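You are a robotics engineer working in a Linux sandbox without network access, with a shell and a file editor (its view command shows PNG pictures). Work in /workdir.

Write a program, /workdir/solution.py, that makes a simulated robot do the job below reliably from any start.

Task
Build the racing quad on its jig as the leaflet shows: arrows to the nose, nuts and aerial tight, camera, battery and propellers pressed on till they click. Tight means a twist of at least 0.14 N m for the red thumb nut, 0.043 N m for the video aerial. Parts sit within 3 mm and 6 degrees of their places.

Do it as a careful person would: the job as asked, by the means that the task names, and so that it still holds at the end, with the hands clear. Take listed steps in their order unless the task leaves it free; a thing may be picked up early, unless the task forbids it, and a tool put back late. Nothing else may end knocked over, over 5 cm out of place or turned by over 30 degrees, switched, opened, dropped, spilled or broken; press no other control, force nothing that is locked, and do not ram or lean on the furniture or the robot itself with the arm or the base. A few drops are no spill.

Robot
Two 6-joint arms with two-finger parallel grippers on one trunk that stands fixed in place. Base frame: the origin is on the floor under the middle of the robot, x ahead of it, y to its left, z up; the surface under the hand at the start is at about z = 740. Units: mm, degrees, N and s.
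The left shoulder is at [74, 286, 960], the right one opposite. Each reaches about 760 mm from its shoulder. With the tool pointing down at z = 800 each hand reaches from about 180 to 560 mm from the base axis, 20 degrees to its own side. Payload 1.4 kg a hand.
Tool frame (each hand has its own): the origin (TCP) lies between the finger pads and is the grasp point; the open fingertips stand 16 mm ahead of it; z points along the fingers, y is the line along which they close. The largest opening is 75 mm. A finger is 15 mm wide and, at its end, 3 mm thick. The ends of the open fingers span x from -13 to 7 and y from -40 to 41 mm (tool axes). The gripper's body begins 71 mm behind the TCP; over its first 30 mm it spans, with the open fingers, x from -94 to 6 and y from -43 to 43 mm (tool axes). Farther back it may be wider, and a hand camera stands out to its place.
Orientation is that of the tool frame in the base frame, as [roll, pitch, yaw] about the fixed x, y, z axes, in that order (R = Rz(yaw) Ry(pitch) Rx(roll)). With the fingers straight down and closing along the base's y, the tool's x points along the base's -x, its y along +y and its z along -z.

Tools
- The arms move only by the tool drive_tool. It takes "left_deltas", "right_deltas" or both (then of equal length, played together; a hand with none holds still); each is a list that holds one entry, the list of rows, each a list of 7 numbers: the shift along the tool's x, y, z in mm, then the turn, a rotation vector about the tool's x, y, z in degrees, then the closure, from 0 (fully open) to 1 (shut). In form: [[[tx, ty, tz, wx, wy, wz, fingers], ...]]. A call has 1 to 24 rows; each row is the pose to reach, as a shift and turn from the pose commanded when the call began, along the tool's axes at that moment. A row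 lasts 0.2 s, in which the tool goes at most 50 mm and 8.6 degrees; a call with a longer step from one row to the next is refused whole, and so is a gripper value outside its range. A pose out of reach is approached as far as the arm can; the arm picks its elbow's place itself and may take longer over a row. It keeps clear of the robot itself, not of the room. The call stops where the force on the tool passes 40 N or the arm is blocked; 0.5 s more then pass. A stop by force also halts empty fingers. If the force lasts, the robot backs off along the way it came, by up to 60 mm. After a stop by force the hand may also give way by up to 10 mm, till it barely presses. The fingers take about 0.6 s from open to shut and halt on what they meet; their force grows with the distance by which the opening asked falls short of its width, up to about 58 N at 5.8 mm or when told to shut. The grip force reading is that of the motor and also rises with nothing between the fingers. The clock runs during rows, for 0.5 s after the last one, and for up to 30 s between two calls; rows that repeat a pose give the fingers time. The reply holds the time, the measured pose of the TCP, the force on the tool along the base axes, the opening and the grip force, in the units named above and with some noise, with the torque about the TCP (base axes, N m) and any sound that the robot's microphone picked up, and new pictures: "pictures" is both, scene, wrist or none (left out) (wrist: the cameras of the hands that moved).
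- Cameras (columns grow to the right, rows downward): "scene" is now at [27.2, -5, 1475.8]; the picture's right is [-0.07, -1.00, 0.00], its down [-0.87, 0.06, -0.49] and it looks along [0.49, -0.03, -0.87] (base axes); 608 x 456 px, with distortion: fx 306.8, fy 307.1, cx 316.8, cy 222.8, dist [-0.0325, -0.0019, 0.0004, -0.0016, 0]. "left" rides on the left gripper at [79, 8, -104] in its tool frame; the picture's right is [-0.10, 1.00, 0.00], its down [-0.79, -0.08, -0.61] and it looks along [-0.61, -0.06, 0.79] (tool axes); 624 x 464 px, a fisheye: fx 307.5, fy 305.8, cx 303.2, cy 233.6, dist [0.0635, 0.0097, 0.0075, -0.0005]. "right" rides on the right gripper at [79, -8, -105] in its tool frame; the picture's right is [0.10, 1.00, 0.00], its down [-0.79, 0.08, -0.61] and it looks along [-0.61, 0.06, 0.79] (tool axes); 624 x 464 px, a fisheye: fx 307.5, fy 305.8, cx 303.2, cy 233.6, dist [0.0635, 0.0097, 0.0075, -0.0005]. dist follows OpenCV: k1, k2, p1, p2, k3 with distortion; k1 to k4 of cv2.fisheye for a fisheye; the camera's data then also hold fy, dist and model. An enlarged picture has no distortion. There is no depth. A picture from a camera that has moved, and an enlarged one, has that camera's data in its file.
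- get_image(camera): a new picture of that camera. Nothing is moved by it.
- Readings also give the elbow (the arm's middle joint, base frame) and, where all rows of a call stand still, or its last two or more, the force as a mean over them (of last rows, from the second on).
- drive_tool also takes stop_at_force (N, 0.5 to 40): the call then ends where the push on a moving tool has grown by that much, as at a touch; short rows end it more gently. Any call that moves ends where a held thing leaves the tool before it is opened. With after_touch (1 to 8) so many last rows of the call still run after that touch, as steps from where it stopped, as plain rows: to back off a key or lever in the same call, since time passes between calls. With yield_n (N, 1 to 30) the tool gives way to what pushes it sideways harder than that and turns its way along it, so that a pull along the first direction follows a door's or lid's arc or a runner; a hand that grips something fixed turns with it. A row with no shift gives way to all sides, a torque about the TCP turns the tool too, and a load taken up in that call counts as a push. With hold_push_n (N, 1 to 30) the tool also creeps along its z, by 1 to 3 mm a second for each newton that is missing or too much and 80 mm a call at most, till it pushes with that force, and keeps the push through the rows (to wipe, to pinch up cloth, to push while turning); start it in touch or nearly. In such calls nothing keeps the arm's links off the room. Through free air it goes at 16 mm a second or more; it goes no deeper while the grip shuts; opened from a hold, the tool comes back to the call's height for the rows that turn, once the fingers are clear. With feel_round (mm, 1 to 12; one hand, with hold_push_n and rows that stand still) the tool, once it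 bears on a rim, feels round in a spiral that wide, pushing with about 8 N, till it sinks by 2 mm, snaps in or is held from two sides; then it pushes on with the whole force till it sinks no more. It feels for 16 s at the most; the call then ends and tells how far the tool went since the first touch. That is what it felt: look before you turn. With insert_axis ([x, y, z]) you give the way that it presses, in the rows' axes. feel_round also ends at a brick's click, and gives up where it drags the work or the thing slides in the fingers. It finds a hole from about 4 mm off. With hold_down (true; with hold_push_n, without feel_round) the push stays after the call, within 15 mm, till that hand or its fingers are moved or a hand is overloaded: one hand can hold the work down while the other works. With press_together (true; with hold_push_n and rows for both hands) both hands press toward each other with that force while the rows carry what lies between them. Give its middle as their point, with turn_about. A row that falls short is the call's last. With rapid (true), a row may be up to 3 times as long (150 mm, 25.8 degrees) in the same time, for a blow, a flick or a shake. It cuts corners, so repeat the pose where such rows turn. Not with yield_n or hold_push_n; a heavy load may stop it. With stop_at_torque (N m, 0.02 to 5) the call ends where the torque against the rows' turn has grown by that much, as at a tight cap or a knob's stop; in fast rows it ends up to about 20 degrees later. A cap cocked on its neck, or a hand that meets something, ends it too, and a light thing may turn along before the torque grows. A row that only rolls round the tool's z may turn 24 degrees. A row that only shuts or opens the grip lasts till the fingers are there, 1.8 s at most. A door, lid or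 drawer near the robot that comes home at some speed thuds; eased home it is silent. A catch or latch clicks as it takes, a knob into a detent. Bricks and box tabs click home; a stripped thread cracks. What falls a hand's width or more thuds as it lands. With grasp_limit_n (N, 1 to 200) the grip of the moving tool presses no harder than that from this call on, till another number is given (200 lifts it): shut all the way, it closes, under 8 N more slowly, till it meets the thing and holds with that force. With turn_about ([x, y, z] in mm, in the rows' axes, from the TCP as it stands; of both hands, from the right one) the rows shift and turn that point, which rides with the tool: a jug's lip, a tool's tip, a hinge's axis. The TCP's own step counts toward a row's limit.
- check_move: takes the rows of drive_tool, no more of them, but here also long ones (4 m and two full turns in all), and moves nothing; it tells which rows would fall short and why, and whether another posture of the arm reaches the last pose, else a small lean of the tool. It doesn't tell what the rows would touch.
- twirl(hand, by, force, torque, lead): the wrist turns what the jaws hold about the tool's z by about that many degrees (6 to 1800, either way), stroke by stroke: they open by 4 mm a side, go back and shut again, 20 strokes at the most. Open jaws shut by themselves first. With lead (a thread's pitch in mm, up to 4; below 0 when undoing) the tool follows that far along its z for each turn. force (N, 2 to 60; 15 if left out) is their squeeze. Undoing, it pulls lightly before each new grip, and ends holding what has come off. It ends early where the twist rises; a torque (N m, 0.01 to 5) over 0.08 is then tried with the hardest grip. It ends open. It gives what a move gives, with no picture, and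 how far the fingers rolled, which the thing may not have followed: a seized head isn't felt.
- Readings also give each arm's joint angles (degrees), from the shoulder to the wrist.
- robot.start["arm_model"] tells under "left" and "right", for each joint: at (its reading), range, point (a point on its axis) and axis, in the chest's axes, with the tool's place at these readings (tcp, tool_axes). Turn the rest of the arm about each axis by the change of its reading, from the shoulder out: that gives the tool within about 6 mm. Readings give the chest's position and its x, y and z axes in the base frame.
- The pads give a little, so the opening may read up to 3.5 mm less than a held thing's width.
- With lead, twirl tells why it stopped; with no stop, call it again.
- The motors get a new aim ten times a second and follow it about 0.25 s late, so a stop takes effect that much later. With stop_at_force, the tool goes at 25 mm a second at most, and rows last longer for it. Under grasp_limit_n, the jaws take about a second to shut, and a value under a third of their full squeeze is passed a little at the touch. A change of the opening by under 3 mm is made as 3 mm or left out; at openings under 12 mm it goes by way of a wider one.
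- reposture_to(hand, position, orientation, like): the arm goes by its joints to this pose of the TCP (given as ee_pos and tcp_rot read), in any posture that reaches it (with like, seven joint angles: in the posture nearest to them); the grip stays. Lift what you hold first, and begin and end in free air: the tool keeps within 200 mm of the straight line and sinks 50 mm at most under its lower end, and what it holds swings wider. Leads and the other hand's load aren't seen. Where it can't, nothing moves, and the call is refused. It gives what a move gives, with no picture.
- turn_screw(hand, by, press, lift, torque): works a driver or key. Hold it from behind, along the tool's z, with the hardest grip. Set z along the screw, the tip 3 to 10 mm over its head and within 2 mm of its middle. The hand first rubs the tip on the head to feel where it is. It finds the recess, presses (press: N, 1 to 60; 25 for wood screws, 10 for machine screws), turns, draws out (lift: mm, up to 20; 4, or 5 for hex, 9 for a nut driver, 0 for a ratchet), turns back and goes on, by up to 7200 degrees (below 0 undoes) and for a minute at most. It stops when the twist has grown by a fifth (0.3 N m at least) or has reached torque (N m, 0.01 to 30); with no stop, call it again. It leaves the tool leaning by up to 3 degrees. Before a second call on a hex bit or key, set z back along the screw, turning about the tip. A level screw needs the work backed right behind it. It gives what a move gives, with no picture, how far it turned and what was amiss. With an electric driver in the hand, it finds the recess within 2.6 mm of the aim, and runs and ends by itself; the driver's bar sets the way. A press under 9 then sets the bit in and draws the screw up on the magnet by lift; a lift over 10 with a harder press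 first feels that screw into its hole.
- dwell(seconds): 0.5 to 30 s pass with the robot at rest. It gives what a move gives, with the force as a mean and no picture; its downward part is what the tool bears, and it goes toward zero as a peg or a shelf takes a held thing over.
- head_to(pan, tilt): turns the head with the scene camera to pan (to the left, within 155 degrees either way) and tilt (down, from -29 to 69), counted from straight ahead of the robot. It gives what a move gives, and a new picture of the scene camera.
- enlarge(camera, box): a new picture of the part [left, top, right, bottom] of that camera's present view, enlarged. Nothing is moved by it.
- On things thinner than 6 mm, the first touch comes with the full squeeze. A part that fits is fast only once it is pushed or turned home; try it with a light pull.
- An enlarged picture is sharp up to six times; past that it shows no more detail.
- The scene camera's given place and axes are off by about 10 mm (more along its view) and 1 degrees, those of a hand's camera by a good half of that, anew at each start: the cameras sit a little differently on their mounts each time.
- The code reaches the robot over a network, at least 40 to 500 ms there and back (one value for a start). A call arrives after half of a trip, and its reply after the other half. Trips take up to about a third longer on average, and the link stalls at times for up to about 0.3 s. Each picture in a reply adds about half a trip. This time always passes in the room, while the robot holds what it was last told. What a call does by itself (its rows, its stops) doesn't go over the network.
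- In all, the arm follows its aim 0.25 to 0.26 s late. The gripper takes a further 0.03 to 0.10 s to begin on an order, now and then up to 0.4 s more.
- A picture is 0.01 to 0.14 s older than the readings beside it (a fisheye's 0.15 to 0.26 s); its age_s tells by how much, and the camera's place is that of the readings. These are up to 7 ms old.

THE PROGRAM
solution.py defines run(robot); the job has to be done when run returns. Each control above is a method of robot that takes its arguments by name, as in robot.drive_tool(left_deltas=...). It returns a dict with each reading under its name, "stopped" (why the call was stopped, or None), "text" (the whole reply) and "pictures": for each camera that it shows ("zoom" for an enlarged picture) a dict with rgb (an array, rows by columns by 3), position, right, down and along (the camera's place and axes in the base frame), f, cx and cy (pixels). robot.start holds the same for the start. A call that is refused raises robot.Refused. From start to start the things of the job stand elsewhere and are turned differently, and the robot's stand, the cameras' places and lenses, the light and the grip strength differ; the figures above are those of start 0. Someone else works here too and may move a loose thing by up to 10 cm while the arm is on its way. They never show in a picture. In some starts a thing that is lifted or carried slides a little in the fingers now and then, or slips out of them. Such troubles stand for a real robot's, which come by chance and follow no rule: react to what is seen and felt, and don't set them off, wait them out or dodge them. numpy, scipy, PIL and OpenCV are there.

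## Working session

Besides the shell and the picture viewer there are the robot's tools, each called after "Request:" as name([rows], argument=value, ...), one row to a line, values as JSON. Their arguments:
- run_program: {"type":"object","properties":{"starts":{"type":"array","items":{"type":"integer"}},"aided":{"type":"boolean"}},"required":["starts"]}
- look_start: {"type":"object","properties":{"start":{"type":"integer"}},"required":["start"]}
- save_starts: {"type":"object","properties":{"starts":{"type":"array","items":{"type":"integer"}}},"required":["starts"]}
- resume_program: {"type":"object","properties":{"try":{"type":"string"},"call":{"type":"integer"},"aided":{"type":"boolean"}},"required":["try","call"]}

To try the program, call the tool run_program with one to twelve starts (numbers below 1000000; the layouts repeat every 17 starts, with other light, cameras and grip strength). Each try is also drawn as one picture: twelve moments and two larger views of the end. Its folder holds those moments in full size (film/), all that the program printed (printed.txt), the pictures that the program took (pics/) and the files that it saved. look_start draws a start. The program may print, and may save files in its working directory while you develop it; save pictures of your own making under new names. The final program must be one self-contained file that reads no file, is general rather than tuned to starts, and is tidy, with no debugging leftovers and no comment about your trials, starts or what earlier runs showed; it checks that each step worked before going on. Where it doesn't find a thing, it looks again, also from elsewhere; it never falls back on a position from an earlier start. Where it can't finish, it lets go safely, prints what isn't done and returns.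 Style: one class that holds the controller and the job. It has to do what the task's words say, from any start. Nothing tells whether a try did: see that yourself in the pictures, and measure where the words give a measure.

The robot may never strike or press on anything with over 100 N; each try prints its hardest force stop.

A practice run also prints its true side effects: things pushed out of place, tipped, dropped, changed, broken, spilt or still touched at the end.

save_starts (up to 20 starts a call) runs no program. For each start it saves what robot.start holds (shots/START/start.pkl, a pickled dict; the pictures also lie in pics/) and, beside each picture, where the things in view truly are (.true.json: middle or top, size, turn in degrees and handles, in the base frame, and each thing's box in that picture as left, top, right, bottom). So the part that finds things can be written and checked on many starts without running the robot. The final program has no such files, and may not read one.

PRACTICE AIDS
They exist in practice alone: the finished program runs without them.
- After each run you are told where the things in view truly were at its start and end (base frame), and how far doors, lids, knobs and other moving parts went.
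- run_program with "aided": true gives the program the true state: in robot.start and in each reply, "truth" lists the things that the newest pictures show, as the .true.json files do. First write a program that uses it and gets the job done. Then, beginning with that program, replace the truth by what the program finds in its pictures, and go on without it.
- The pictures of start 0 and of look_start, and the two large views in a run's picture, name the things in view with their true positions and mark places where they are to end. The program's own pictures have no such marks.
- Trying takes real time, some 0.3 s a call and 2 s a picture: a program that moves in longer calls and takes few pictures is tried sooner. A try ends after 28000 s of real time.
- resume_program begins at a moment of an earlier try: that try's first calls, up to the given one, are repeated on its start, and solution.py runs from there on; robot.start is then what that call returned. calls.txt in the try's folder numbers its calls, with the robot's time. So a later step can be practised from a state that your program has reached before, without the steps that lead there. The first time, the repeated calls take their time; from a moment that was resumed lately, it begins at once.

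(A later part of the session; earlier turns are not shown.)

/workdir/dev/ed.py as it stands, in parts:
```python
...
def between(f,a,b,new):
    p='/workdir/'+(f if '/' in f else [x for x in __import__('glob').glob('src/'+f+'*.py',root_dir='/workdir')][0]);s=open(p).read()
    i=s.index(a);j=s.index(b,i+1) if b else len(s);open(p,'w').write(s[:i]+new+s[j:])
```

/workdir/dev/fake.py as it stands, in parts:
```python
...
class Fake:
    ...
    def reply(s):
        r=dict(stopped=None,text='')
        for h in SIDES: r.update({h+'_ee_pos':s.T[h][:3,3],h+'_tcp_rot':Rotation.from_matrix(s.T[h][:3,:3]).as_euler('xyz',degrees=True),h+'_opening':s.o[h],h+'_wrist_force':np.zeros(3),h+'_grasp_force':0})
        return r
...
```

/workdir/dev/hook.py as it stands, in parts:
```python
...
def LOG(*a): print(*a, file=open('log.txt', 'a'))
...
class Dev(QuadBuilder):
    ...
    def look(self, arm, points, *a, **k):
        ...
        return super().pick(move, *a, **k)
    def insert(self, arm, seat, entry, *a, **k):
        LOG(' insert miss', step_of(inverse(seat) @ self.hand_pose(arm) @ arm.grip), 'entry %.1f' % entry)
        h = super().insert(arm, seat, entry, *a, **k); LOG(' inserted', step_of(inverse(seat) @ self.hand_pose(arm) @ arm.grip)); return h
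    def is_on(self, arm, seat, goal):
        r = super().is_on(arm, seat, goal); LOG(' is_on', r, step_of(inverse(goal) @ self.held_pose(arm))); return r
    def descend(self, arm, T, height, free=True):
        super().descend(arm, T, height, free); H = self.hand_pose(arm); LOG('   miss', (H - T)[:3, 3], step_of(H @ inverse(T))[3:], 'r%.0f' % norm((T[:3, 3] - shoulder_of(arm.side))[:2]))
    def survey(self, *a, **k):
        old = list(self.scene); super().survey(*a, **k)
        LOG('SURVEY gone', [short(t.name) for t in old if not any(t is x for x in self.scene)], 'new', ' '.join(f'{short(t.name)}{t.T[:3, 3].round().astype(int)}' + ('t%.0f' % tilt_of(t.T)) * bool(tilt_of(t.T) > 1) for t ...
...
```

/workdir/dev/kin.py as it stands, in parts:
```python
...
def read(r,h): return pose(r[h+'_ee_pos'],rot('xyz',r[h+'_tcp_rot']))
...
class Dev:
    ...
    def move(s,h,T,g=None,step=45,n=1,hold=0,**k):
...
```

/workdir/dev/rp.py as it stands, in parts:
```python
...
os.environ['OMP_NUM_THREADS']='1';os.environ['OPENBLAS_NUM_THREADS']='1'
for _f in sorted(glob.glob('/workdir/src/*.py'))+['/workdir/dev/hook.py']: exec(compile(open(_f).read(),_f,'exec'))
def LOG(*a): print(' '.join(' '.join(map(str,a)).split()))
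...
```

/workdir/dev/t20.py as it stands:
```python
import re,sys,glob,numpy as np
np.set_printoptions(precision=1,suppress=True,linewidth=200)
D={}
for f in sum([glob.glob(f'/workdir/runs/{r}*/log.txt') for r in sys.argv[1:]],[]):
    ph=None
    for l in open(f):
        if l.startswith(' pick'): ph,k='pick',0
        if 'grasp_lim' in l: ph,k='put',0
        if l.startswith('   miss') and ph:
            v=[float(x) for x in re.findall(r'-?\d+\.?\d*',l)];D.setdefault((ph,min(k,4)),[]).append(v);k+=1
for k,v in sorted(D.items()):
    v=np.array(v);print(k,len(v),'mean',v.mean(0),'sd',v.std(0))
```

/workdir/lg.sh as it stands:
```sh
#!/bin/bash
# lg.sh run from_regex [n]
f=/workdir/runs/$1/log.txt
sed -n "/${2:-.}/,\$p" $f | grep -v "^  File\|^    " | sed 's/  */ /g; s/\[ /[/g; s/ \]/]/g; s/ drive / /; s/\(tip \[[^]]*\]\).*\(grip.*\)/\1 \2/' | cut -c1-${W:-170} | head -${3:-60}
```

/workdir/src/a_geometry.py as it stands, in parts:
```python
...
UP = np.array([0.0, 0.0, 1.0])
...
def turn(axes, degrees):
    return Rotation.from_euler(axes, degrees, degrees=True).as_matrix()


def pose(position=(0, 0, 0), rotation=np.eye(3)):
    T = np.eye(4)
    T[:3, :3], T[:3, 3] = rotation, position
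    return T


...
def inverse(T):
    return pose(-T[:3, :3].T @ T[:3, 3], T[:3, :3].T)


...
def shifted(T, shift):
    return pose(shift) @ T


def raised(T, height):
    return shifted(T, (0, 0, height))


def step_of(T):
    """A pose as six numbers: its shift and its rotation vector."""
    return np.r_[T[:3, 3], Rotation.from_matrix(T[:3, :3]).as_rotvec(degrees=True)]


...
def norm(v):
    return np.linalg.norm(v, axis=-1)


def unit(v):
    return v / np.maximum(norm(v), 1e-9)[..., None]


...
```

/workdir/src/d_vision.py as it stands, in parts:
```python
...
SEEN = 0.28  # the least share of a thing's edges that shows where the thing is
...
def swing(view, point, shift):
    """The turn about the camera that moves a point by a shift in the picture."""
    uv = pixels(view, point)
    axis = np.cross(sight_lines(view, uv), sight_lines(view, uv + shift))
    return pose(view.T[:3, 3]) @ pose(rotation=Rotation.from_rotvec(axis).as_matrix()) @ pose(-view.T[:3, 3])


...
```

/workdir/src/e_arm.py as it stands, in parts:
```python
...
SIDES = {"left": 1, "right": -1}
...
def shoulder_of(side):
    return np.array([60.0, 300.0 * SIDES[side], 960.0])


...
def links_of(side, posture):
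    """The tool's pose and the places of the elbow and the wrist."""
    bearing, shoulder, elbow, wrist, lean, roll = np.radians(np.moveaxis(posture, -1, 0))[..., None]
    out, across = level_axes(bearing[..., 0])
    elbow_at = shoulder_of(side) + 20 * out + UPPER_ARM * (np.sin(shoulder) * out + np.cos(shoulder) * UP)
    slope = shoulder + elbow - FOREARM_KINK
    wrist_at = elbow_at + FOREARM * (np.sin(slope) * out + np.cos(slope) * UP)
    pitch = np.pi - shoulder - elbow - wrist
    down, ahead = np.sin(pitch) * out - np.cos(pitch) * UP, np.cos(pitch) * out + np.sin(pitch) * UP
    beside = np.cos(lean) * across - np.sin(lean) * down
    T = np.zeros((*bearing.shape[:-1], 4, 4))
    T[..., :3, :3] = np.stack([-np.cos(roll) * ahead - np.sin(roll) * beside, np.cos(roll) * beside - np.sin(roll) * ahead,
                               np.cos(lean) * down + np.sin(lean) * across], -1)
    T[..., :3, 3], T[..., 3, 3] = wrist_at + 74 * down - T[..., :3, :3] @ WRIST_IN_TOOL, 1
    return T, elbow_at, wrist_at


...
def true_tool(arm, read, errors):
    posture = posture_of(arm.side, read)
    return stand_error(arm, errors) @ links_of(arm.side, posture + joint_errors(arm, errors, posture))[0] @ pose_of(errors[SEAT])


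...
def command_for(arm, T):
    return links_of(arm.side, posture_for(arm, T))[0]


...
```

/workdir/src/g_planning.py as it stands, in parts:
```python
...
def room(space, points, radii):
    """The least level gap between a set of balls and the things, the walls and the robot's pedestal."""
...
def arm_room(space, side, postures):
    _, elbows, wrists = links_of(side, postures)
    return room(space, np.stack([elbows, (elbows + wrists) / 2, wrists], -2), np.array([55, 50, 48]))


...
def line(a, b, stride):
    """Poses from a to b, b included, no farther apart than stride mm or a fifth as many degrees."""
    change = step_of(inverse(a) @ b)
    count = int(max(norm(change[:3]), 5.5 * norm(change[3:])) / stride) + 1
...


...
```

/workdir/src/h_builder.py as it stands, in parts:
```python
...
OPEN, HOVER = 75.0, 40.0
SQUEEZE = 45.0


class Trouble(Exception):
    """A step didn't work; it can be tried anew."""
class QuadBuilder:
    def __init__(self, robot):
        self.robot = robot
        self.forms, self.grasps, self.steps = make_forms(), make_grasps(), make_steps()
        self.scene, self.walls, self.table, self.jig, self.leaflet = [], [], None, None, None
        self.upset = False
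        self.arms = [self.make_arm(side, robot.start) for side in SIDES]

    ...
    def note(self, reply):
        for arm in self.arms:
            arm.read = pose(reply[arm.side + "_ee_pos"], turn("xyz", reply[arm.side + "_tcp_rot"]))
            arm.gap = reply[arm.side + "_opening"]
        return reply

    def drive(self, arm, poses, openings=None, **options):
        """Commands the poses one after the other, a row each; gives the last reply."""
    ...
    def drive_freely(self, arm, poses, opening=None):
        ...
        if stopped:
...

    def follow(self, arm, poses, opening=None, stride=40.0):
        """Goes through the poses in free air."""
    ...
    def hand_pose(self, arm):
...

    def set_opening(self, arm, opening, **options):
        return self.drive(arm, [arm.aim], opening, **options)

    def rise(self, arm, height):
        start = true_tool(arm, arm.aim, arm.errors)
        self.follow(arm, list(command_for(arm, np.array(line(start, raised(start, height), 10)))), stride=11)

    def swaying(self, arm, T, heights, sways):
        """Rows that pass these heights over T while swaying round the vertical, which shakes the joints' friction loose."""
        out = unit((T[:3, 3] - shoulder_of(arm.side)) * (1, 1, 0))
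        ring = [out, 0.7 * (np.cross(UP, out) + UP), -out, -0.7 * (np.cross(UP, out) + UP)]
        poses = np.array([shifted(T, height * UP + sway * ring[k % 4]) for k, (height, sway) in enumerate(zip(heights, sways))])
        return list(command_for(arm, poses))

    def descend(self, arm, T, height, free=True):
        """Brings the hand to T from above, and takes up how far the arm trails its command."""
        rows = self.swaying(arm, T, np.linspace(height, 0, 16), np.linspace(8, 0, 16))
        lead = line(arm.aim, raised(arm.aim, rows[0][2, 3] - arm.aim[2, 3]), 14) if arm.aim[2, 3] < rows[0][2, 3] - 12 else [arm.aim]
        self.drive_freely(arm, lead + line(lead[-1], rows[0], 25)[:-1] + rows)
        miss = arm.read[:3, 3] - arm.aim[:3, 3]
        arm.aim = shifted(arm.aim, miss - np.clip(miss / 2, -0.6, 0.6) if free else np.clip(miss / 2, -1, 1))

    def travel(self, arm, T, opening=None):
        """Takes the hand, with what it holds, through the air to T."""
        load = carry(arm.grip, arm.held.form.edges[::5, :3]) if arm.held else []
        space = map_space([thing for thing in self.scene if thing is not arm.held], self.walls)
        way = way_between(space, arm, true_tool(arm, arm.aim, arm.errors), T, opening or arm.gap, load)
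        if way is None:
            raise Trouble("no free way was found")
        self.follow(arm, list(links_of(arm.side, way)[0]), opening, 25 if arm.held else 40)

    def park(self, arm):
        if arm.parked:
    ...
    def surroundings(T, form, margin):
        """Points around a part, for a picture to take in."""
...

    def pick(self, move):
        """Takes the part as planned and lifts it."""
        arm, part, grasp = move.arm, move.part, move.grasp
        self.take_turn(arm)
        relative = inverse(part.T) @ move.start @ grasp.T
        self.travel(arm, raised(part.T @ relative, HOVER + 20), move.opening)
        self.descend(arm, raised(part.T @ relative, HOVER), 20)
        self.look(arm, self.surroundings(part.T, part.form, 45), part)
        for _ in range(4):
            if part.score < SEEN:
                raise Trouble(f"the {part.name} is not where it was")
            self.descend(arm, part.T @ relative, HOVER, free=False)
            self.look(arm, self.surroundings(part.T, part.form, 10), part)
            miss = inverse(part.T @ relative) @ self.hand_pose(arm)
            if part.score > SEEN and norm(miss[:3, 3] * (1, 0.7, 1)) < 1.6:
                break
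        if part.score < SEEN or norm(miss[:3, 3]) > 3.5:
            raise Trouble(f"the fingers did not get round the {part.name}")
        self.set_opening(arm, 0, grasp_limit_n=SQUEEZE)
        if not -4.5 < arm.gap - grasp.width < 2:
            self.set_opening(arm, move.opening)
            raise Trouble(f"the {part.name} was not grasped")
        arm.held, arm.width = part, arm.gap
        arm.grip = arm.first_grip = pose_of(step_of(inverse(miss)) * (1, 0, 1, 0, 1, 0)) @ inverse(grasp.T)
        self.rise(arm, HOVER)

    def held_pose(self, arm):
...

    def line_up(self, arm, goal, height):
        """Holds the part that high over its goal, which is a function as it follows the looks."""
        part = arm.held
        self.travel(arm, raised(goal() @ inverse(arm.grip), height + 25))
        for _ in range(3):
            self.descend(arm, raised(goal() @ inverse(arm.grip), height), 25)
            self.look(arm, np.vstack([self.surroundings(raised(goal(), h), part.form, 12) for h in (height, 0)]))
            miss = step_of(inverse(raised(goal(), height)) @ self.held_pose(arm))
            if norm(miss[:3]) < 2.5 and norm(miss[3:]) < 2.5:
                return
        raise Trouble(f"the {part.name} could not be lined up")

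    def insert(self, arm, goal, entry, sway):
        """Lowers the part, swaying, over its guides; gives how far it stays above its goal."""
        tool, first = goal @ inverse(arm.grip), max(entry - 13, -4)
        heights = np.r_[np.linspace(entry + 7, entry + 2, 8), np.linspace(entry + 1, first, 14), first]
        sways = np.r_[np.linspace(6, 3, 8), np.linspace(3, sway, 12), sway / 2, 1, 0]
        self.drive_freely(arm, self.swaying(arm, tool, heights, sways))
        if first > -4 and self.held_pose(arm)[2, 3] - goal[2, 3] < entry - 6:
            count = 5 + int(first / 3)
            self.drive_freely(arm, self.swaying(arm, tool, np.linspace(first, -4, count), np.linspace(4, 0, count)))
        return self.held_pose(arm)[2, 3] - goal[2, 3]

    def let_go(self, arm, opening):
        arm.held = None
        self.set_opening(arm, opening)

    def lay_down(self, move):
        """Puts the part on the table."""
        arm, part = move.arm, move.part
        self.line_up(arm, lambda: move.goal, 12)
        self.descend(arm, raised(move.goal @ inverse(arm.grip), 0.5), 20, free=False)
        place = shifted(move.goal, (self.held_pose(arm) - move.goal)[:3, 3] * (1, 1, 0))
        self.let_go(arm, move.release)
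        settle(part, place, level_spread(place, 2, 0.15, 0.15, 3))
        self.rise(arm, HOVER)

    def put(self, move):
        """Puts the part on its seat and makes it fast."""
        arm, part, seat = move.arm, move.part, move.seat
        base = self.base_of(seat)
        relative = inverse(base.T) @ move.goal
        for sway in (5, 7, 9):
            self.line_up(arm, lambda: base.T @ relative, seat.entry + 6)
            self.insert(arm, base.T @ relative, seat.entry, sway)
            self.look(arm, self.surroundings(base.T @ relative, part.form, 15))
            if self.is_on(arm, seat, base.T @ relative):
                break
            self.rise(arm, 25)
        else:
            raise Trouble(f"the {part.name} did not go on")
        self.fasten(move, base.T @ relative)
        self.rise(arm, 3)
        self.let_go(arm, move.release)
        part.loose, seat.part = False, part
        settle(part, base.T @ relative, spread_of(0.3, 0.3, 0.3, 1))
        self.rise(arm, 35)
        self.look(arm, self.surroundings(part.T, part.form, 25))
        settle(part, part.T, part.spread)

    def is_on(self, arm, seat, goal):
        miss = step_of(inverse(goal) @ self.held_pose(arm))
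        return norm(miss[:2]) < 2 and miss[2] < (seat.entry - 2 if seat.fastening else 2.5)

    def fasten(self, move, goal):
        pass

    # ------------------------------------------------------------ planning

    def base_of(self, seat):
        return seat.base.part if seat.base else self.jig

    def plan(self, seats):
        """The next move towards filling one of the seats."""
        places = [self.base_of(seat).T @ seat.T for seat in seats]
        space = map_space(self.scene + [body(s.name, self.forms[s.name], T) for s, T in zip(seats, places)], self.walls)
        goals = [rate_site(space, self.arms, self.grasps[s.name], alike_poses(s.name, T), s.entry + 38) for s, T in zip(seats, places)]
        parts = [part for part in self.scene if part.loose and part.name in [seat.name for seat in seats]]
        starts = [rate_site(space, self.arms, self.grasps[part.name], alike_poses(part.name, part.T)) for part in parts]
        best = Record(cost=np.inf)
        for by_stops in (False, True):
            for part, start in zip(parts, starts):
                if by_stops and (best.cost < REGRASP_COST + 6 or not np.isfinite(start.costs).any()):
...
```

Request:
resume_program(try="015_start7", call=292)

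```text
start 7: the program ran to its end; ended at 1076 s after 154 calls; force stops 0; side effects: quad sleeve1 is still touched; picture: runs/018_start7/film.png
truly, at the start (base frame, mm): bottom plate middle [344.0, -408.0, 768.0], turned 127.0 degrees; green motor arm middle [252.0, 175.0, 755.0], turned 98.0 degrees; green motor arm middle [382.0, 206.0, 755.0], turned 86.0 degrees; purple motor arm middle [333.0, 230.0, 755.0], turned 59.0 degrees; purple motor arm middle [431.0, 175.0, 755.0], turned 97.0 degrees; red speed controller board middle [234.0, -165.0, 747.0], turned -135.0 degrees; blue flight controller board middle [420.0, -323.0, 746.0], turned 115.0 degrees; yellow video transmitter board middle [476.0, -186.0, 746.0], turned 70.0 degrees; top plate middle [362.0, -240.0, 759.0], turned -90.0 degrees; spacer sleeve middle [529.0, -170.0, 767.0], turned -90.0 degrees; spacer sleeve middle [529.0, -225.0, 767.0], turned -90.0 degrees; green push-on propeller middle [508.0, 385.0, 745.0], turned -33.0 degrees; green push-on propeller middle [313.0, 354.0, 745.0], turned -105.0 degrees; purple push-on propeller middle [404.0, 359.0, 745.0], turned -101.0 degrees; purple push-on propeller middle [284.0, 396.0, 745.0], turned -87.0 degrees; red thumb nut middle [298.0, -3.0, 747.0], turned 87.0 degrees
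truly, at the end (base frame, mm): bottom plate middle [414.0, -2.0, 790.0], turned -90.0 degrees; green motor arm middle [461.0, -47.0, 780.0], turned -44.0 degrees; green motor arm middle [367.0, 47.0, 780.0], turned 134.0 degrees; purple motor arm middle [462.0, 47.0, 780.0], turned 44.0 degrees; purple motor arm middle [367.0, -47.0, 780.0], turned -135.0 degrees; red speed controller board middle [414.0, -1.0, 775.0], turned -90.0 degrees; blue flight controller board middle [414.0, 0.0, 787.0], turned -90.0 degrees; yellow video transmitter board middle [414.0, 0.0, 799.0], turned -90.0 degrees; top plate middle [362.0, -240.0, 759.0], turned -90.0 degrees; spacer sleeve middle [529.0, -170.0, 767.0], turned -90.0 degrees; spacer sleeve middle [412.0, -54.0, 846.0], turned 143.0 degrees; green push-on propeller middle [508.0, 385.0, 745.0], turned -33.0 degrees; green push-on propeller middle [313.0, 354.0, 745.0], turned -105.0 degrees; purple push-on propeller middle [404.0, 359.0, 745.0], turned -101.0 degrees; purple push-on propeller middle [284.0, 396.0, 745.0], turned -87.0 degrees; red thumb nut middle [298.0, -3.0, 747.0], turned 87.0 degrees
B [1.6 3.2 6.1] [ 0.8  0.1 -9.6] IN
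C [-0.2  0.2  3.5] [  0.9  -0.  -10. ] IN
D [2.4 1.7 2.2] [ 0.3 -0.3 -9.9] IN
B [ 2.3 -0.1  6.2] [ 2.6  0.9 -1. ] 
C [1.6 0.4 6.3] [ 2.5  0.6 -1. ] 
D [1.9 3.6 0.3] [ -0.3  -0.9 -10.4] IN
B [1.8 0.6 6.7] [  0.3   0.2 -11.1] IN
C [1.2 0.3 5.8] [ 3.2 -0.  -0.9] 
D [1.9 2.6 0.2] [ -0.5  -0.7 -12. ] IN
B [0.7 0.7 5.6] [  0.9   0.1 -10.3] IN
C [0.7 1.3 3.9] [ 0.1  0.1 -8.8] IN
D [ 0.3  1.4 -0.3] [  1.   -0.3 -10.9] IN
B [ 1.3 -0.9  6.5] [ 0.8  0.2 -9.2] IN
C [ 0.5 -0.3  4.2] [ 0.8  0.5 -9.9] IN
D [0.6 2.7 1.1] [ -0.1  -0.7 -10.5] IN
B [0.9 0.1 6.8] [  0.8   0.2 -10. ] IN
C [1.3 1.1 5.8] [ 3.2  0.2 -0.5] 
D [ 1.3  2.6 -0.2] [  0.2  -0.8 -10.7] IN
B [0.9 0.4 5.9] [ 0.7  0.5 -9.2] IN
C [ 1.5 -0.   5.3] [  0.7   0.5 -10.1] IN
D [1.4 3.5 0.3] [ -0.1  -0.8 -10.1] IN
B [0.9 0.6 5.2] [  0.8   0.5 -10.5] IN
C [1.  0.7 4.8] [ 0.9  0.3 -9.9] IN
D [1.7 3.3 0.9] [ -0.2  -0.7 -10.5] IN
```

```bash
cd /workdir; sort -s -k1,1 runs/018_start7/printed.txt; grep -c "" runs/018_start7/log.txt; grep "SLID\|stopped" runs/018_start7/log.txt | sed 's/.*grip//' | head -20 | tr '\n' ' '
```

```text
B [1.6 3.2 6.1] [ 0.8  0.1 -9.6] IN
B [ 2.3 -0.1  6.2] [ 2.6  0.9 -1. ] 
B [1.8 0.6 6.7] [  0.3   0.2 -11.1] IN
B [0.7 0.7 5.6] [  0.9   0.1 -10.3] IN
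B [ 1.3 -0.9  6.5] [ 0.8  0.2 -9.2] IN
B [0.9 0.1 6.8] [  0.8   0.2 -10. ] IN
B [0.9 0.4 5.9] [ 0.7  0.5 -9.2] IN
B [0.9 0.6 5.2] [  0.8   0.5 -10.5] IN
C [-0.2  0.2  3.5] [  0.9  -0.  -10. ] IN
C [1.6 0.4 6.3] [ 2.5  0.6 -1. ] 
C [1.2 0.3 5.8] [ 3.2 -0.  -0.9] 
C [0.7 1.3 3.9] [ 0.1  0.1 -8.8] IN
C [ 0.5 -0.3  4.2] [ 0.8  0.5 -9.9] IN
C [1.3 1.1 5.8] [ 3.2  0.2 -0.5] 
C [ 1.5 -0.   5.3] [  0.7   0.5 -10.1] IN
C [1.  0.7 4.8] [ 0.9  0.3 -9.9] IN
D [2.4 1.7 2.2] [ 0.3 -0.3 -9.9] IN
D [1.9 3.6 0.3] [ -0.3  -0.9 -10.4] IN
D [1.9 2.6 0.2] [ -0.5  -0.7 -12. ] IN
D [ 0.3  1.4 -0.3] [  1.   -0.3 -10.9] IN
D [0.6 2.7 1.1] [ -0.1  -0.7 -10.5] IN
D [ 1.3  2.6 -0.2] [  0.2  -0.8 -10.7] IN
D [1.4 3.5 0.3] [ -0.1  -0.8 -10.1] IN
D [1.7 3.3 0.9] [ -0.2  -0.7 -10.5] IN
170
 [ 0.4 -0.1 -0.4  0.  -0.4 -0. ] SLID 
```

```bash
cd /workdir && echo > dev/extra.py && ./ed <<'E'
sub('e_','''    """The tool's pose and the places of the elbow and the wrist."""''','''    """The tool's pose, and the middles of some balls that cover the elbow, the forearm and the wrist."""''',
"    return T, elbow_at, wrist_at\n","    return T, np.stack([elbow_at, (elbow_at + wrist_at) / 2, wrist_at, wrist_at + 74 * down + 50 * ahead], -2)\n")
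sub('g_p','''    _, elbows, wrists = links_of(side, postures)
    return room(space, np.stack([elbows, (elbows + wrists) / 2, wrists], -2), np.array([55, 50, 48]))''','''    return room(space, links_of(side, postures)[1], np.array([55, 50, 48, 38]))''')
sub('h_',"        self.upset = False\n        self.arms","        self.upset, self.sounds = False, \"\"\n        self.arms",
'''            arm.gap = reply[arm.side + "_opening"]
''','''            arm.gap = reply[arm.side + "_opening"]
        self.sounds += "".join(line for line in reply["text"].splitlines() if line.startswith("heard"))
''',
'''SQUEEZE = 45.0
''','''SQUEEZE = 45.0
TRAILING = np.array([0.8, 2.0, 3.8])  # how far the hand stays behind in a descent: outward, sideways and up
''')
between('h_',"    def set_opening(","    def travel(",'''    def set_opening(self, arm, opening, **options):
        """Moves the fingers, with the hand at ease where it is."""
        return self.drive(arm, [pose(arm.read[:3, 3], arm.aim[:3, :3])], opening, **options)

    def rise(self, arm, height):
        start = pose(self.hand_pose(arm)[:3, 3], true_tool(arm, arm.aim, arm.errors)[:3, :3])
        self.follow(arm, list(command_for(arm, np.array(line(start, raised(start, height + TRAILING[2]), 10)))), stride=11)

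    @staticmethod
    def around(arm, T, offsets):
        """The commands for T with these offsets: outward from the shoulder, sideways and up."""
        out = unit((T[:3, 3] - shoulder_of(arm.side)) * (1, 1, 0))
        axes = np.array([out, SIDES[arm.side] * np.cross(UP, out), UP])
        return list(command_for(arm, np.array([shifted(T, offset @ axes) for offset in np.array(offsets)])))

    def descend(self, arm, T, height, beyond=0.0):
        """Brings the hand down to T, or beyond it, at a steady pace and after a small swing.
        In this way the joints' friction and play always act alike, and the path can be repeated."""
        heights = np.r_[np.linspace(height, 0, int(height / 3.2) + 1), -np.linspace(0, beyond, int(beyond / 2.5) + 1)[1:]]
        sides = np.interp(heights, [0, height - 12, height], [0, 1, 7])
        path = [(6, 8, height + 3), (-4, 8, height + 6), *np.c_[0 * sides, sides, heights]]
        rows = self.around(arm, T, path - TRAILING)
        lead = line(arm.aim, raised(arm.aim, max(0, rows[0][2, 3] - arm.aim[2, 3])), 16)
        self.drive_freely(arm, lead[:-1] + line(lead[-1], rows[0], 25) + rows[1:])
        return arm.read[:3, 3] - command_for(arm, T)[:3, 3]

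    def hover(self, arm, T, height=24):
        """Descends to T in free air, and takes up by how much the hand misses it."""
        miss = self.descend(arm, T, height)
        arm.aim = shifted(arm.aim, miss)

''')
between('h_',"        self.descend(arm, raised(part.T @ relative, HOVER), 20)","        if not -4.5 <",'''        self.hover(arm, raised(part.T @ relative, HOVER))
        self.look(arm, self.surroundings(part.T, part.form, 45), part)
        for _ in range(4):
            if part.score < SEEN:
                raise Trouble(f"the {part.name} is not where it was")
            trailed = self.descend(arm, part.T @ relative, HOVER)
            arm.aim = shifted(arm.aim, np.clip(trailed, -2, 2))
            self.look(arm, self.surroundings(part.T, part.form, 10), part)
            miss = inverse(part.T @ relative) @ self.hand_pose(arm)
            if part.score > SEEN and norm(miss[:3, 3] * (1, 0.7, 1)) < 1.6:
                break
        if part.score < SEEN or norm(miss[:3, 3]) > 3.5:
            raise Trouble(f"the fingers did not get round the {part.name}")
        self.set_opening(arm, 0, grasp_limit_n=SQUEEZE)
        miss = inverse(part.T @ relative) @ self.hand_pose(arm)
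''')
between('h_',"        self.travel(arm, raised(goal() @ inverse(arm.grip), height + 25))","    def let_go(",'''        self.travel(arm, raised(goal() @ inverse(arm.grip), height + 25))
        for _ in range(4):
            self.hover(arm, raised(goal() @ inverse(arm.grip), height))
            self.look(arm, np.vstack([self.surroundings(raised(goal(), h), part.form, margin) for h in (height, 0)]))
            miss = step_of(inverse(raised(goal(), height)) @ self.held_pose(arm))
            if norm(miss[:3]) < 3 and norm(miss[3:]) < 2:
                return
        raise Trouble(f"the {part.name} could not be lined up")

    def insert(self, arm, goal, entry):
        """Lowers the part onto its guides and, if it gets on, wiggles it down them."""
        tool = goal @ inverse(arm.grip)
        self.descend(arm, raised(tool, entry + 1), 24, beyond=11)
        if self.held_pose(arm)[2, 3] - goal[2, 3] < entry - 4:
            heights = np.linspace(min(entry - 12, 0), -4, 4) if entry < 16 else np.linspace(entry - 12, -4, int(entry / 3))
            sways = np.linspace(4, 0, len(heights)) * 1j ** np.arange(len(heights))
            self.drive_freely(arm, self.around(arm, tool, np.c_[sways.real, sways.imag, heights]))

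''')
sub('h_',"    def line_up(self, arm, goal, height):","    def line_up(self, arm, goal, height, margin=12):",
'''        self.line_up(arm, lambda: move.goal, 12)
        self.descend(arm, raised(move.goal @ inverse(arm.grip), 0.5), 20, free=False)''','''        self.line_up(arm, lambda: move.goal, 12, 150)
        self.descend(arm, raised(move.goal @ inverse(arm.grip), -1), 24)''')
between('h_',"        for sway in (5, 7, 9):","        part.loose, seat.part = False",'''        self.line_up(arm, lambda: base.T @ relative, seat.entry + 7)
        self.sounds, allowance = "", np.zeros(3)
        for attempt in range(9):
            self.insert(arm, shifted(base.T @ relative, allowance), seat.entry)
            self.look(arm, self.surroundings(base.T @ relative, part.form, 15))
            if self.is_on(arm, seat, base.T @ relative):
                break
            trial = 0.45 * attempt * turn("z", 137 * attempt)[0]
            allowance = allowance + 0.8 * (trial - (self.held_pose(arm) - base.T @ relative)[:3, 3].clip(-3, 3)) * (1, 1, 0)
        else:
            raise Trouble(f"the {part.name} did not go on")
        self.fasten(move, base.T @ relative)
        self.let_go(arm, move.release)
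''')
between('h_',"    def fasten(","    # ------------------------------------------------------------ planning",'''    def fasten(self, move, goal):
        if move.seat.fastening == "click":
            self.click(move.arm, move.part)

    def press(self, arm, force):
        """Pushes straight down till the force is reached, and eases off again."""
        start = arm.aim
        if not self.drive(arm, [raised(start, -5 * k) for k in range(1, 25)], stop_at_force=force)["stopped"]:
            self.follow(arm, [start])

    def click(self, arm, part):
        for force in (22, 29, 35):
            if "snap" not in self.sounds:
                self.press(arm, force)
        if "snap" not in self.sounds:
            raise Trouble(f"the {part.name} did not click")

''')
between('dev/hook.py',"    def insert(","    def is_on(",'''    def insert(self, arm, seat, entry, *a, **k):
        super().insert(arm, seat, entry, *a, **k)
''')
between('dev/hook.py',"    def descend(","    def survey(",'''    def descend(self, arm, T, height, beyond=0):
        r = super().descend(arm, T, height, beyond); H = self.hand_pose(arm); out = unit((T[:3, 3] - shoulder_of(arm.side)) * (1, 1, 0))
        if not beyond: LOG('   miss', np.array([out, SIDES[arm.side] * np.cross(UP, out), UP]) @ (H - T)[:3, 3], step_of(H @ inverse(T))[3:], 'r%.0f' % norm((T[:3, 3] - shoulder_of(arm.side))[:2]))
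        return r
''')
sub('dev/fake.py',"r=dict(stopped=None,text='')","r=dict(stopped=None,text='heard: snap')","s.T[h][:3,3],h+'_tcp_rot'","s.T[h][:3,3]+(0,0,3.8),h+'_tcp_rot'")
E
echo '{"until":13}' > dev/cfg.json; python dev/fake.py 4 0; tail -5 /tmp/log.txt
```

```text
4 calls 336 rows 3347 44.62982416152954
0 calls 335 rows 3395 47.90454459190369
  332 drive r n16  [477.4  -7.  839.9] F [0. 0. 0.] o 31 g 0  heard: snap
  333 drive r n4  [479.2  -8.2 840.7] F [0. 0. 0.] o 31 g 0  heard: snap
 is_on True [-0.2 -0.4 -0.2 -0.   0.   0. ]
  334 drive r n1  [481.   -9.3 844.5] F [0. 0. 0.] o 47.0 g 0  heard: snap
  335 drive r n5  [482.8 -10.5 887.1] F [0. 0. 0.] o 47.0 g 0  heard: snap
```

Request:
run_program(starts=[4,12,7,0])

```text
start 4: the program ran to its end; ended at 785 s after 337 calls; force stops 0; side effects: none; picture: runs/019_start4/film.png
truly, at the start (base frame, mm): bottom plate middle [348.0, -171.0, 782.0], turned -90.0 degrees; green motor arm middle [368.0, 110.0, 755.0], turned -105.0 degrees; green motor arm middle [425.0, 275.0, 755.0], turned 97.0 degrees; purple motor arm middle [372.0, 274.0, 755.0], turned 89.0 degrees; purple motor arm middle [490.0, 247.0, 755.0], turned 81.0 degrees; red speed controller board middle [311.0, -20.0, 746.0], turned 43.0 degrees; blue flight controller board middle [502.0, -297.0, 746.0], turned -20.0 degrees; yellow video transmitter board middle [489.0, -61.0, 746.0], turned -85.0 degrees; top plate middle [433.0, -169.0, 759.0], turned -90.0 degrees; spacer sleeve middle [600.0, -99.0, 767.0], turned -90.0 degrees; spacer sleeve middle [600.0, -154.0, 767.0], turned -90.0 degrees; green push-on propeller middle [521.0, 408.0, 745.0], turned -106.0 degrees; green push-on propeller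 middle [346.0, 422.0, 745.0], turned -103.0 degrees; purple push-on propeller middle [464.0, 451.0, 745.0], turned -56.0 degrees; purple push-on propeller middle [321.0, 411.0, 745.0], turned -81.0 degrees; red thumb nut middle [569.0, -181.0, 747.0], turned 177.0 degrees
truly, at the end (base frame, mm): bottom plate middle [485.0, 69.0, 790.0], turned -90.0 degrees; green motor arm middle [532.0, 24.0, 780.0], turned -45.0 degrees; green motor arm middle [438.0, 117.0, 780.0], turned 135.0 degrees; purple motor arm middle [532.0, 117.0, 780.0], turned 45.0 degrees; purple motor arm middle [438.0, 24.0, 780.0], turned -136.0 degrees; red speed controller board middle [485.0, 71.0, 775.0], turned -90.0 degrees; blue flight controller board middle [485.0, 71.0, 787.0], turned -90.0 degrees; yellow video transmitter board middle [485.0, 71.0, 799.0], turned -90.0 degrees; top plate middle [485.0, 70.0, 812.0], turned -90.0 degrees; spacer sleeve middle [485.0, 122.0, 785.0], turned -63.0 degrees; spacer sleeve middle [485.0, 18.0, 785.0], turned -46.0 degrees; green push-on propeller middle [521.0, 408.0, 745.0], turned -106.0 degrees; green push-on propeller middle [346.0, 422.0, 745.0], turned -103.0 degrees; purple push-on propeller middle [464.0, 451.0, 745.0], turned -56.0 degrees; purple push-on propeller middle [321.0, 411.0, 745.0], turned -81.0 degrees; red thumb nut middle [569.0, -181.0, 747.0], turned 177.0 degrees

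start 12: the program ran to its end; ended at 343 s after 200 calls; force stops 0; side effects: none; picture: runs/019_start12/film.png
truly, at the start (base frame, mm): bottom plate middle [277.0, -171.0, 782.0], turned -90.0 degrees; green motor arm middle [282.0, 174.0, 755.0], turned 120.0 degrees; green motor arm middle [290.0, 24.0, 755.0], turned -80.0 degrees; purple motor arm middle [350.0, 255.0, 755.0], turned 95.0 degrees; purple motor arm middle [449.0, 326.0, 755.0], turned 42.0 degrees; red speed controller board middle [265.0, -283.0, 746.0], turned 176.0 degrees; blue flight controller board middle [332.0, -324.0, 746.0], turned 169.0 degrees; yellow video transmitter board middle [456.0, -224.0, 746.0], turned -68.0 degrees; top plate middle [362.0, -169.0, 759.0], turned -90.0 degrees; spacer sleeve middle [529.0, -99.0, 767.0], turned -90.0 degrees; spacer sleeve middle [529.0, -154.0, 767.0], turned -90.0 degrees; green push-on propeller middle [395.0, 392.0, 745.0], turned -117.0 degrees; green push-on propeller middle [321.0, 422.0, 745.0], turned -93.0 degrees; purple push-on propeller middle [363.0, 450.0, 745.0], turned -83.0 degrees; purple push-on propeller middle [252.0, 476.0, 745.0], turned 66.0 degrees; red thumb nut middle [390.0, -292.0, 747.0], turned 23.0 degrees
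truly, at the end (base frame, mm): bottom plate middle [414.0, 69.0, 790.0], turned -91.0 degrees; green motor arm middle [368.0, 118.0, 780.0], turned 134.0 degrees; green motor arm middle [461.0, 23.0, 780.0], turned -45.0 degrees; purple motor arm middle [462.0, 117.0, 780.0], turned 44.0 degrees; purple motor arm middle [367.0, 24.0, 780.0], turned -135.0 degrees; red speed controller board middle [414.0, 71.0, 775.0], turned -90.0 degrees; blue flight controller board middle [414.0, 71.0, 787.0], turned -90.0 degrees; yellow video transmitter board middle [414.0, 71.0, 799.0], turned -91.0 degrees; top plate middle [362.0, -169.0, 759.0], turned -90.0 degrees; spacer sleeve middle [529.0, -99.0, 767.0], turned -90.0 degrees; spacer sleeve middle [529.0, -154.0, 767.0], turned -90.0 degrees; green push-on propeller middle [395.0, 392.0, 745.0], turned -117.0 degrees; green push-on propeller middle [321.0, 422.0, 745.0], turned -93.0 degrees; purple push-on propeller middle [363.0, 450.0, 745.0], turned -83.0 degrees; purple push-on propeller middle [252.0, 476.0, 745.0], turned 66.0 degrees; red thumb nut middle [390.0, -292.0, 747.0], turned 23.0 degrees
 raise Trouble(f"no way was found to move the {seats[0].name}")
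<run_path>.Trouble: no way was found to move the camera

start 7: the program ran to its end; ended at 878 s after 392 calls; force stops 0; side effects: none; picture: runs/019_start7/film.png
truly, at the start (base frame, mm): bottom plate middle [344.0, -408.0, 768.0], turned 127.0 degrees; green motor arm middle [252.0, 175.0, 755.0], turned 98.0 degrees; green motor arm middle [382.0, 206.0, 755.0], turned 86.0 degrees; purple motor arm middle [333.0, 230.0, 755.0], turned 59.0 degrees; purple motor arm middle [431.0, 175.0, 755.0], turned 97.0 degrees; red speed controller board middle [234.0, -165.0, 747.0], turned -135.0 degrees; blue flight controller board middle [420.0, -323.0, 746.0], turned 115.0 degrees; yellow video transmitter board middle [476.0, -186.0, 746.0], turned 70.0 degrees; top plate middle [362.0, -240.0, 759.0], turned -90.0 degrees; spacer sleeve middle [529.0, -170.0, 767.0], turned -90.0 degrees; spacer sleeve middle [529.0, -225.0, 767.0], turned -90.0 degrees; green push-on propeller middle [508.0, 385.0, 745.0], turned -33.0 degrees; green push-on propeller middle [313.0, 354.0, 745.0], turned -105.0 degrees; purple push-on propeller middle [404.0, 359.0, 745.0], turned -101.0 degrees; purple push-on propeller middle [284.0, 396.0, 745.0], turned -87.0 degrees; red thumb nut middle [298.0, -3.0, 747.0], turned 87.0 degrees
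truly, at the end (base frame, mm): bottom plate middle [414.0, -1.0, 790.0], turned -91.0 degrees; green motor arm middle [461.0, -47.0, 780.0], turned -45.0 degrees; green motor arm middle [368.0, 48.0, 780.0], turned 135.0 degrees; purple motor arm middle [461.0, 47.0, 780.0], turned 44.0 degrees; purple motor arm middle [367.0, -47.0, 780.0], turned -134.0 degrees; red speed controller board middle [414.0, 0.0, 775.0], turned -90.0 degrees; blue flight controller board middle [414.0, 0.0, 787.0], turned -90.0 degrees; yellow video transmitter board middle [414.0, 0.0, 799.0], turned -90.0 degrees; top plate middle [362.0, -240.0, 759.0], turned -90.0 degrees; spacer sleeve middle [272.0, -117.0, 761.0], turned -112.0 degrees; spacer sleeve middle [413.0, -51.0, 785.0], turned -73.0 degrees; green push-on propeller middle [508.0, 385.0, 745.0], turned -33.0 degrees; green push-on propeller middle [313.0, 354.0, 745.0], turned -105.0 degrees; purple push-on propeller middle [404.0, 359.0, 745.0], turned -101.0 degrees; purple push-on propeller middle [284.0, 396.0, 745.0], turned -87.0 degrees; red thumb nut middle [298.0, -3.0, 747.0], turned 87.0 degrees
 raise Trouble(f"no way was found to move the {seats[0].name}")
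<run_path>.Trouble: no way was found to move the sleeve

start 0: the program ran to its end; ended at 827 s after 419 calls; force stops 0; side effects: none; picture: runs/019_start0/film.png
truly, at the start (base frame, mm): bottom plate middle [394.0, -395.0, 768.0], turned 127.0 degrees; green motor arm middle [335.0, 194.0, 755.0], turned 94.0 degrees; green motor arm middle [460.0, 205.0, 755.0], turned 88.0 degrees; purple motor arm middle [363.0, 219.0, 755.0], turned 109.0 degrees; purple motor arm middle [489.0, 178.0, 755.0], turned 59.0 degrees; red speed controller board middle [363.0, -74.0, 746.0], turned -130.0 degrees; blue flight controller board middle [471.0, -124.0, 746.0], turned -85.0 degrees; yellow video transmitter board middle [321.0, -7.0, 746.0], turned -53.0 degrees; top plate middle [433.0, -240.0, 759.0], turned -90.0 degrees; spacer sleeve middle [600.0, -170.0, 767.0], turned -90.0 degrees; spacer sleeve middle [600.0, -225.0, 767.0], turned -90.0 degrees; green push-on propeller middle [514.0, 367.0, 745.0], turned -105.0 degrees; green push-on propeller middle [399.0, 305.0, 745.0], turned -80.0 degrees; purple push-on propeller middle [484.0, 378.0, 745.0], turned -112.0 degrees; purple push-on propeller middle [332.0, 357.0, 745.0], turned -80.0 degrees; red thumb nut middle [527.0, -184.0, 747.0], turned -13.0 degrees
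truly, at the end (base frame, mm): bottom plate middle [485.0, -1.0, 790.0], turned -90.0 degrees; green motor arm middle [438.0, 47.0, 780.0], turned 135.0 degrees; green motor arm middle [532.0, -47.0, 780.0], turned -45.0 degrees; purple motor arm middle [532.0, 47.0, 780.0], turned 45.0 degrees; purple motor arm middle [438.0, -47.0, 780.0], turned -134.0 degrees; red speed controller board middle [485.0, 0.0, 775.0], turned -90.0 degrees; blue flight controller board middle [485.0, 0.0, 787.0], turned -90.0 degrees; yellow video transmitter board middle [485.0, 0.0, 799.0], turned -90.0 degrees; top plate middle [486.0, 1.0, 812.0], turned -90.0 degrees; spacer sleeve middle [486.0, 53.0, 785.0], turned -62.0 degrees; spacer sleeve middle [485.0, -51.0, 785.0], turned -33.0 degrees; green push-on propeller middle [514.0, 367.0, 745.0], turned -105.0 degrees; green push-on propeller middle [399.0, 305.0, 745.0], turned -80.0 degrees; purple push-on propeller middle [484.0, 378.0, 745.0], turned -112.0 degrees; purple push-on propeller middle [332.0, 357.0, 745.0], turned -80.0 degrees; red thumb nut middle [485.0, -51.0, 820.0], turned -62.0 degrees
```

```bash
cd /workdir; cat > sm.sh <<'E'
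#!/bin/bash
# sm.sh RUNPREFIX : one-line story per run
for r in /workdir/runs/$1*/; do python - $r <<'P'
import sys,re
out=[];sh=lambda n:''.join(w[:2] for w in n.split())
for l in open(sys.argv[1]+'log.txt'):
    if l.startswith('MOVE'): call=l.split()[-1]
    elif l.startswith(' pick'): m=re.match(r' pick (.*) (left|right) cost (\S+) (\w+)',l);out.append(f"{sh(m[1])}{m[2][0].upper()}{'>'*(m[4]!='final')}@{call}")
    elif 'is_on False' in l: out[-1]+='x'
    elif l.startswith('TROUBLE'): out.append('['+l[8:].strip()+']')
    elif l.startswith('SURVEY') and len(out): out.append('{'+re.sub(r' +',' ',l[7:].strip())+'}')
    elif 'Error' in l or l.startswith('END'): out.append('!!'+l.strip()[:150])
    elif 'heard' in l and out: out[-1]+='('+l.split('heard:')[1].split()[0]+')'
    if 'SLID' in l:
        v=[float(x) for x in re.findall(r'-?\d+\.\d*',l.split('grip')[-1])]
        if max(map(abs,v[:3]))>2 or max(map(abs,v[3:]))>4: out[-1]+='~'
print(sys.argv[1].split('/')[-2],' '.join(out))
P
done
E
chmod +x sm.sh; ./sm.sh 019; python dev/t20.py 019
```

```text
019_start0 boplR@23 grarL@42 [the green arm slipped out of the fingers] {gone [] new grar[449 156 740] n 23} grarL@62 puarL@80 [the purple arm slipped out of the fingers] {gone [] new puar[461 137 740] n 23} puarL@99~ puarL@118 grarL>@134~~ grarL@151xxxx reboR@182 blboR@203 yeboR@219 caL>@241 caL>@255 caR@272~~xx [the camera did not click]~ {gone [] new n 23} caR@321x(snap) slR@345~ slR@361 toplR@379 nuR@397
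019_start12 boplR@25 puarL@43 puarL@60 grarL@78 grarL@94 reboR@112 blboR@131 yeboR@150 [no way was found to move the camera] {gone [] new n 23} [no way was found to move the camera] {gone [] new n 23} [no way was found to move the camera] {gone [] new n 23} [no way was found to move the camera]
019_start4 boplL@23 puarL@42 grarL@64 puarL@80 grarL@98 reboL@115 blboR>@132 blboL@151 yeboR@171x caL>@198 caL@217xxxx(snap) slR@246 slR@265xxxxxx toplR@294x nuL@316xx
019_start7 boplR@23 puarL@44 puarL@65 grarL@82 grarR@98x reboL@124 blboR@145 yeboR@166~ caL>@188~ caL>@202 caR@218x [the camera did not click] {gone [] new n 23} caR@261xx(snap) slR@286~ slR@310xxxxxxxxx [the sleeve did not go on] {gone ['sl'] new n 22} [no way was found to move the sleeve] {gone [] new n 22} [no way was found to move the sleeve] {gone [] new n 22} [no way was found to move the sleeve]
('pick', 0) 56 mean [  0.7  -0.4  -0.4   0.   -0.2   0.  388.6] sd [ 1.   1.3  2.   0.3  0.3  0.2 90.7]
('pick', 1) 56 mean [ -0.1  -0.2  -0.1   0.1  -0.2   0.  388.6] sd [ 0.8  0.8  0.9  0.3  0.2  0.2 90.7]
('pick', 2) 18 mean [  0.1  -0.2   0.1   0.2  -0.2   0.1 429.1] sd [ 0.9  0.7  1.   0.3  0.3  0.2 90.7]
('pick', 3) 6 mean [ -0.8   0.1  -1.    0.1   0.    0.1 470.5] sd [ 0.8  0.8  1.4  0.3  0.2  0.2 41.1]
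('pick', 4) 5 mean [  0.2  -0.    0.8   0.3  -0.    0.2 464.4] sd [ 0.4  1.1  0.9  0.1  0.2  0.  41.9]
('put', 0) 54 mean [ -1.    0.2   0.    0.1  -0.1   0.  466. ] sd [ 1.3  1.2  1.9  0.2  0.3  0.2 67.2]
('put', 1) 32 mean [  0.1  -0.2   0.1   0.   -0.1   0.  452. ] sd [ 0.8  0.9  1.4  0.3  0.4  0.2 74.9]
('put', 2) 10 mean [  0.8  -0.4  -1.5   0.3   0.1  -0.  390.6] sd [ 1.   1.8  5.3  0.5  0.4  0.2 97.5]
('put', 3) 4 mean [ -0.5   0.2  -0.    0.4   0.3  -0.  286.8] sd [ 1.1  0.3  1.8  0.5  0.2  0.2 17.1]
('put', 4) 5 mean [  0.3  -0.    1.    0.6   0.6   0.1 292.2] sd [ 0.9  0.3  1.   0.4  0.2  0.1 19.5]
```

```bash
cd /workdir && ./lg.sh 019_start4 "pick nut" 50 | cut -c1-150; ./lg.sh 019_start0 "pick nut" 50 | cut -c1-150 | tail -12
```

```text
 pick nut left cost 1.1 final w 19.4 at [-5. 0. 23.] pitch 22 22 open 31.4 35.4 from [381. 26. 740.] to [484. 138. 809.]
 317 r n20 [300.5 -338.8 1128.7] F [1. 1. 1.] o 53.9 g 0.0 
 318 l n15 [379.1 15.8 817.] F [-0. 2. 0.] o 31.1 g 0.0 
 319 l n10 [378.5 15.3 793.9] F [-0. -1. 0.] o 31.1 g 0.0 
 miss [0.8 -0.7 -7.2] [-0.3 -0.1 -0.7] r417
 320 LOOK f546 1.0s tip [-0.9 1.1 -0.4 -0.1 0.2 0.2] ji83 tr66 bopl36 grar80 puar72 rebo42 blbo46 yebo44 nu64
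 321 l n15 [378.7 15.1 761.2] F [1. -0. 1.] o 31.1 g 0.0 
 miss [0. -0.3 0.] [-0.2 -0.1 -0.7] r417
 322 LOOK f884 0.7s tip [-0.4 0.5 -0.4 0. 0.1 -0.] ji66 tr70 bopl50 puar56 nu33
 323 l n1 grasp_lim=45.0 [379.1 17.7 760.9] F [-2. 1. 1.] o 18.5 g 40.9 
 324 l n5 [377.5 19. 801.3] F [1. -1. -2.] o 18.5 g 41.2 
 325 l n10 [483.6 125.5 871.9] F [-2. 0. -0.] o 18.5 g 41.0 
 326 l n10 [483.5 124.4 848.1] F [1. 1. 0.] o 18.5 g 41.4 
 miss [1.3 -0.1 1.8] [0.2 -0.3 -0.8] r448
 327 LOOK f872 1.6s tip [0.4 -0.5 0.2 0. -0.1 -0.3] grip [0.7 0. 0.3 0. 0.3 -0.] 
 328 l n15 [482.7 123.1 837.8] F [-1. 0. 5.] o 18.5 g 41.3 
 329 LOOK f870 1.6s tip [-0.5 -0.2 0.4 -0. 0. -0.1] grip [-0.1 -0. 0. 0. -0.1 0.] 
 is_on False [1.2 -2.4 9.2 -0. -0.9 -0.2]
 330 l n16 [483.5 127.4 838.] F [-2. 1. 7.] o 18.5 g 40.9 
 331 LOOK f875 1.6s tip [0. 0.3 0.1 -0.1 0. -0.1] grip [0. -0. -0.1 0. 0.1 0.] 
 is_on False [-0.8 2.2 9.4 0.1 -0.3 -0.6]
 332 l n16 [483.9 124.1 832.6] F [-1. 0. 4.] o 18.5 g 41.3 
 333 l n4 [484.2 124.3 832.7] F [-2. 1. 5.] o 18.5 g 40.9 
 334 LOOK f877 1.7s tip [-0.3 -0.5 -0.2 0.1 0. 0.1] grip [-0. -0. -0. -0. 0.2 0.] 
 is_on True [1.3 0. 4.2 0.1 -0.4 -0.6]
 335 l n1 [484.3 125.9 834.] F [-2. 0. 0.] o 35.7 g 0.0 
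 336 l n4 [484.6 126.6 867.5] F [-0. 0. -1.] o 35.7 g 0.0 
 337 LOOK f835 1.4s tip [-0.5 -1.1 -0.6 0.1 0. 0.1] ji88 ra97 topl67 bopl41 grar89 grar65 puar83 puar65 rebo22 blbo42 yebo43 nu9 sl64 sl77
MOVE 15 done 13 call 337
 411 r n11 [483.9 -57.4 869.4] F [-1. -0. -0.] o 18.2 g 40.2 
 412 r n10 [481.7 -56.8 845.9] F [1. 0. 1.] o 18.2 g 40.1 
 miss [-1.6 0.3 -1.1] [0.2 0.1 0.3] r480
 413 LOOK f887 1.8s tip [0.5 -0.3 -0.5 -0.2 -0.1 -0.] grip [0.3 0. 0.1 -0. -0.1 -0.] 
 414 r n15 [483. -56.1 834.9] F [0. -1. 3.] o 18.1 g 40.3 
 415 r n4 [483.5 -56.3 834.6] F [-2. -0. 2.] o 18.1 g 40.1 
 416 LOOK f887 1.7s tip [0.1 -0.2 0.4 0. -0. -0.] grip [-0.1 0. 0. -0. 0.1 0.] 
 is_on True [0.2 -0.4 4.7 0.3 0.2 -0.4]
 417 r n1 [483.8 -56.5 835.8] F [-1. -1. -0.] o 35.0 g 0.1 
 418 r n4 [483. -57.7 868.7] F [-0. 0. -0.] o 35.0 g 0.1 
 419 LOOK f853 1.4s tip [-0.8 0.7 -0.1 -0.1 0.1 -0.] ji90 topl67 bopl42 grar69 puar80 rebo61 blbo41 yebo26 nu8 ca86 sl72 grar66 puar71
MOVE 19 done 13 call 419
```

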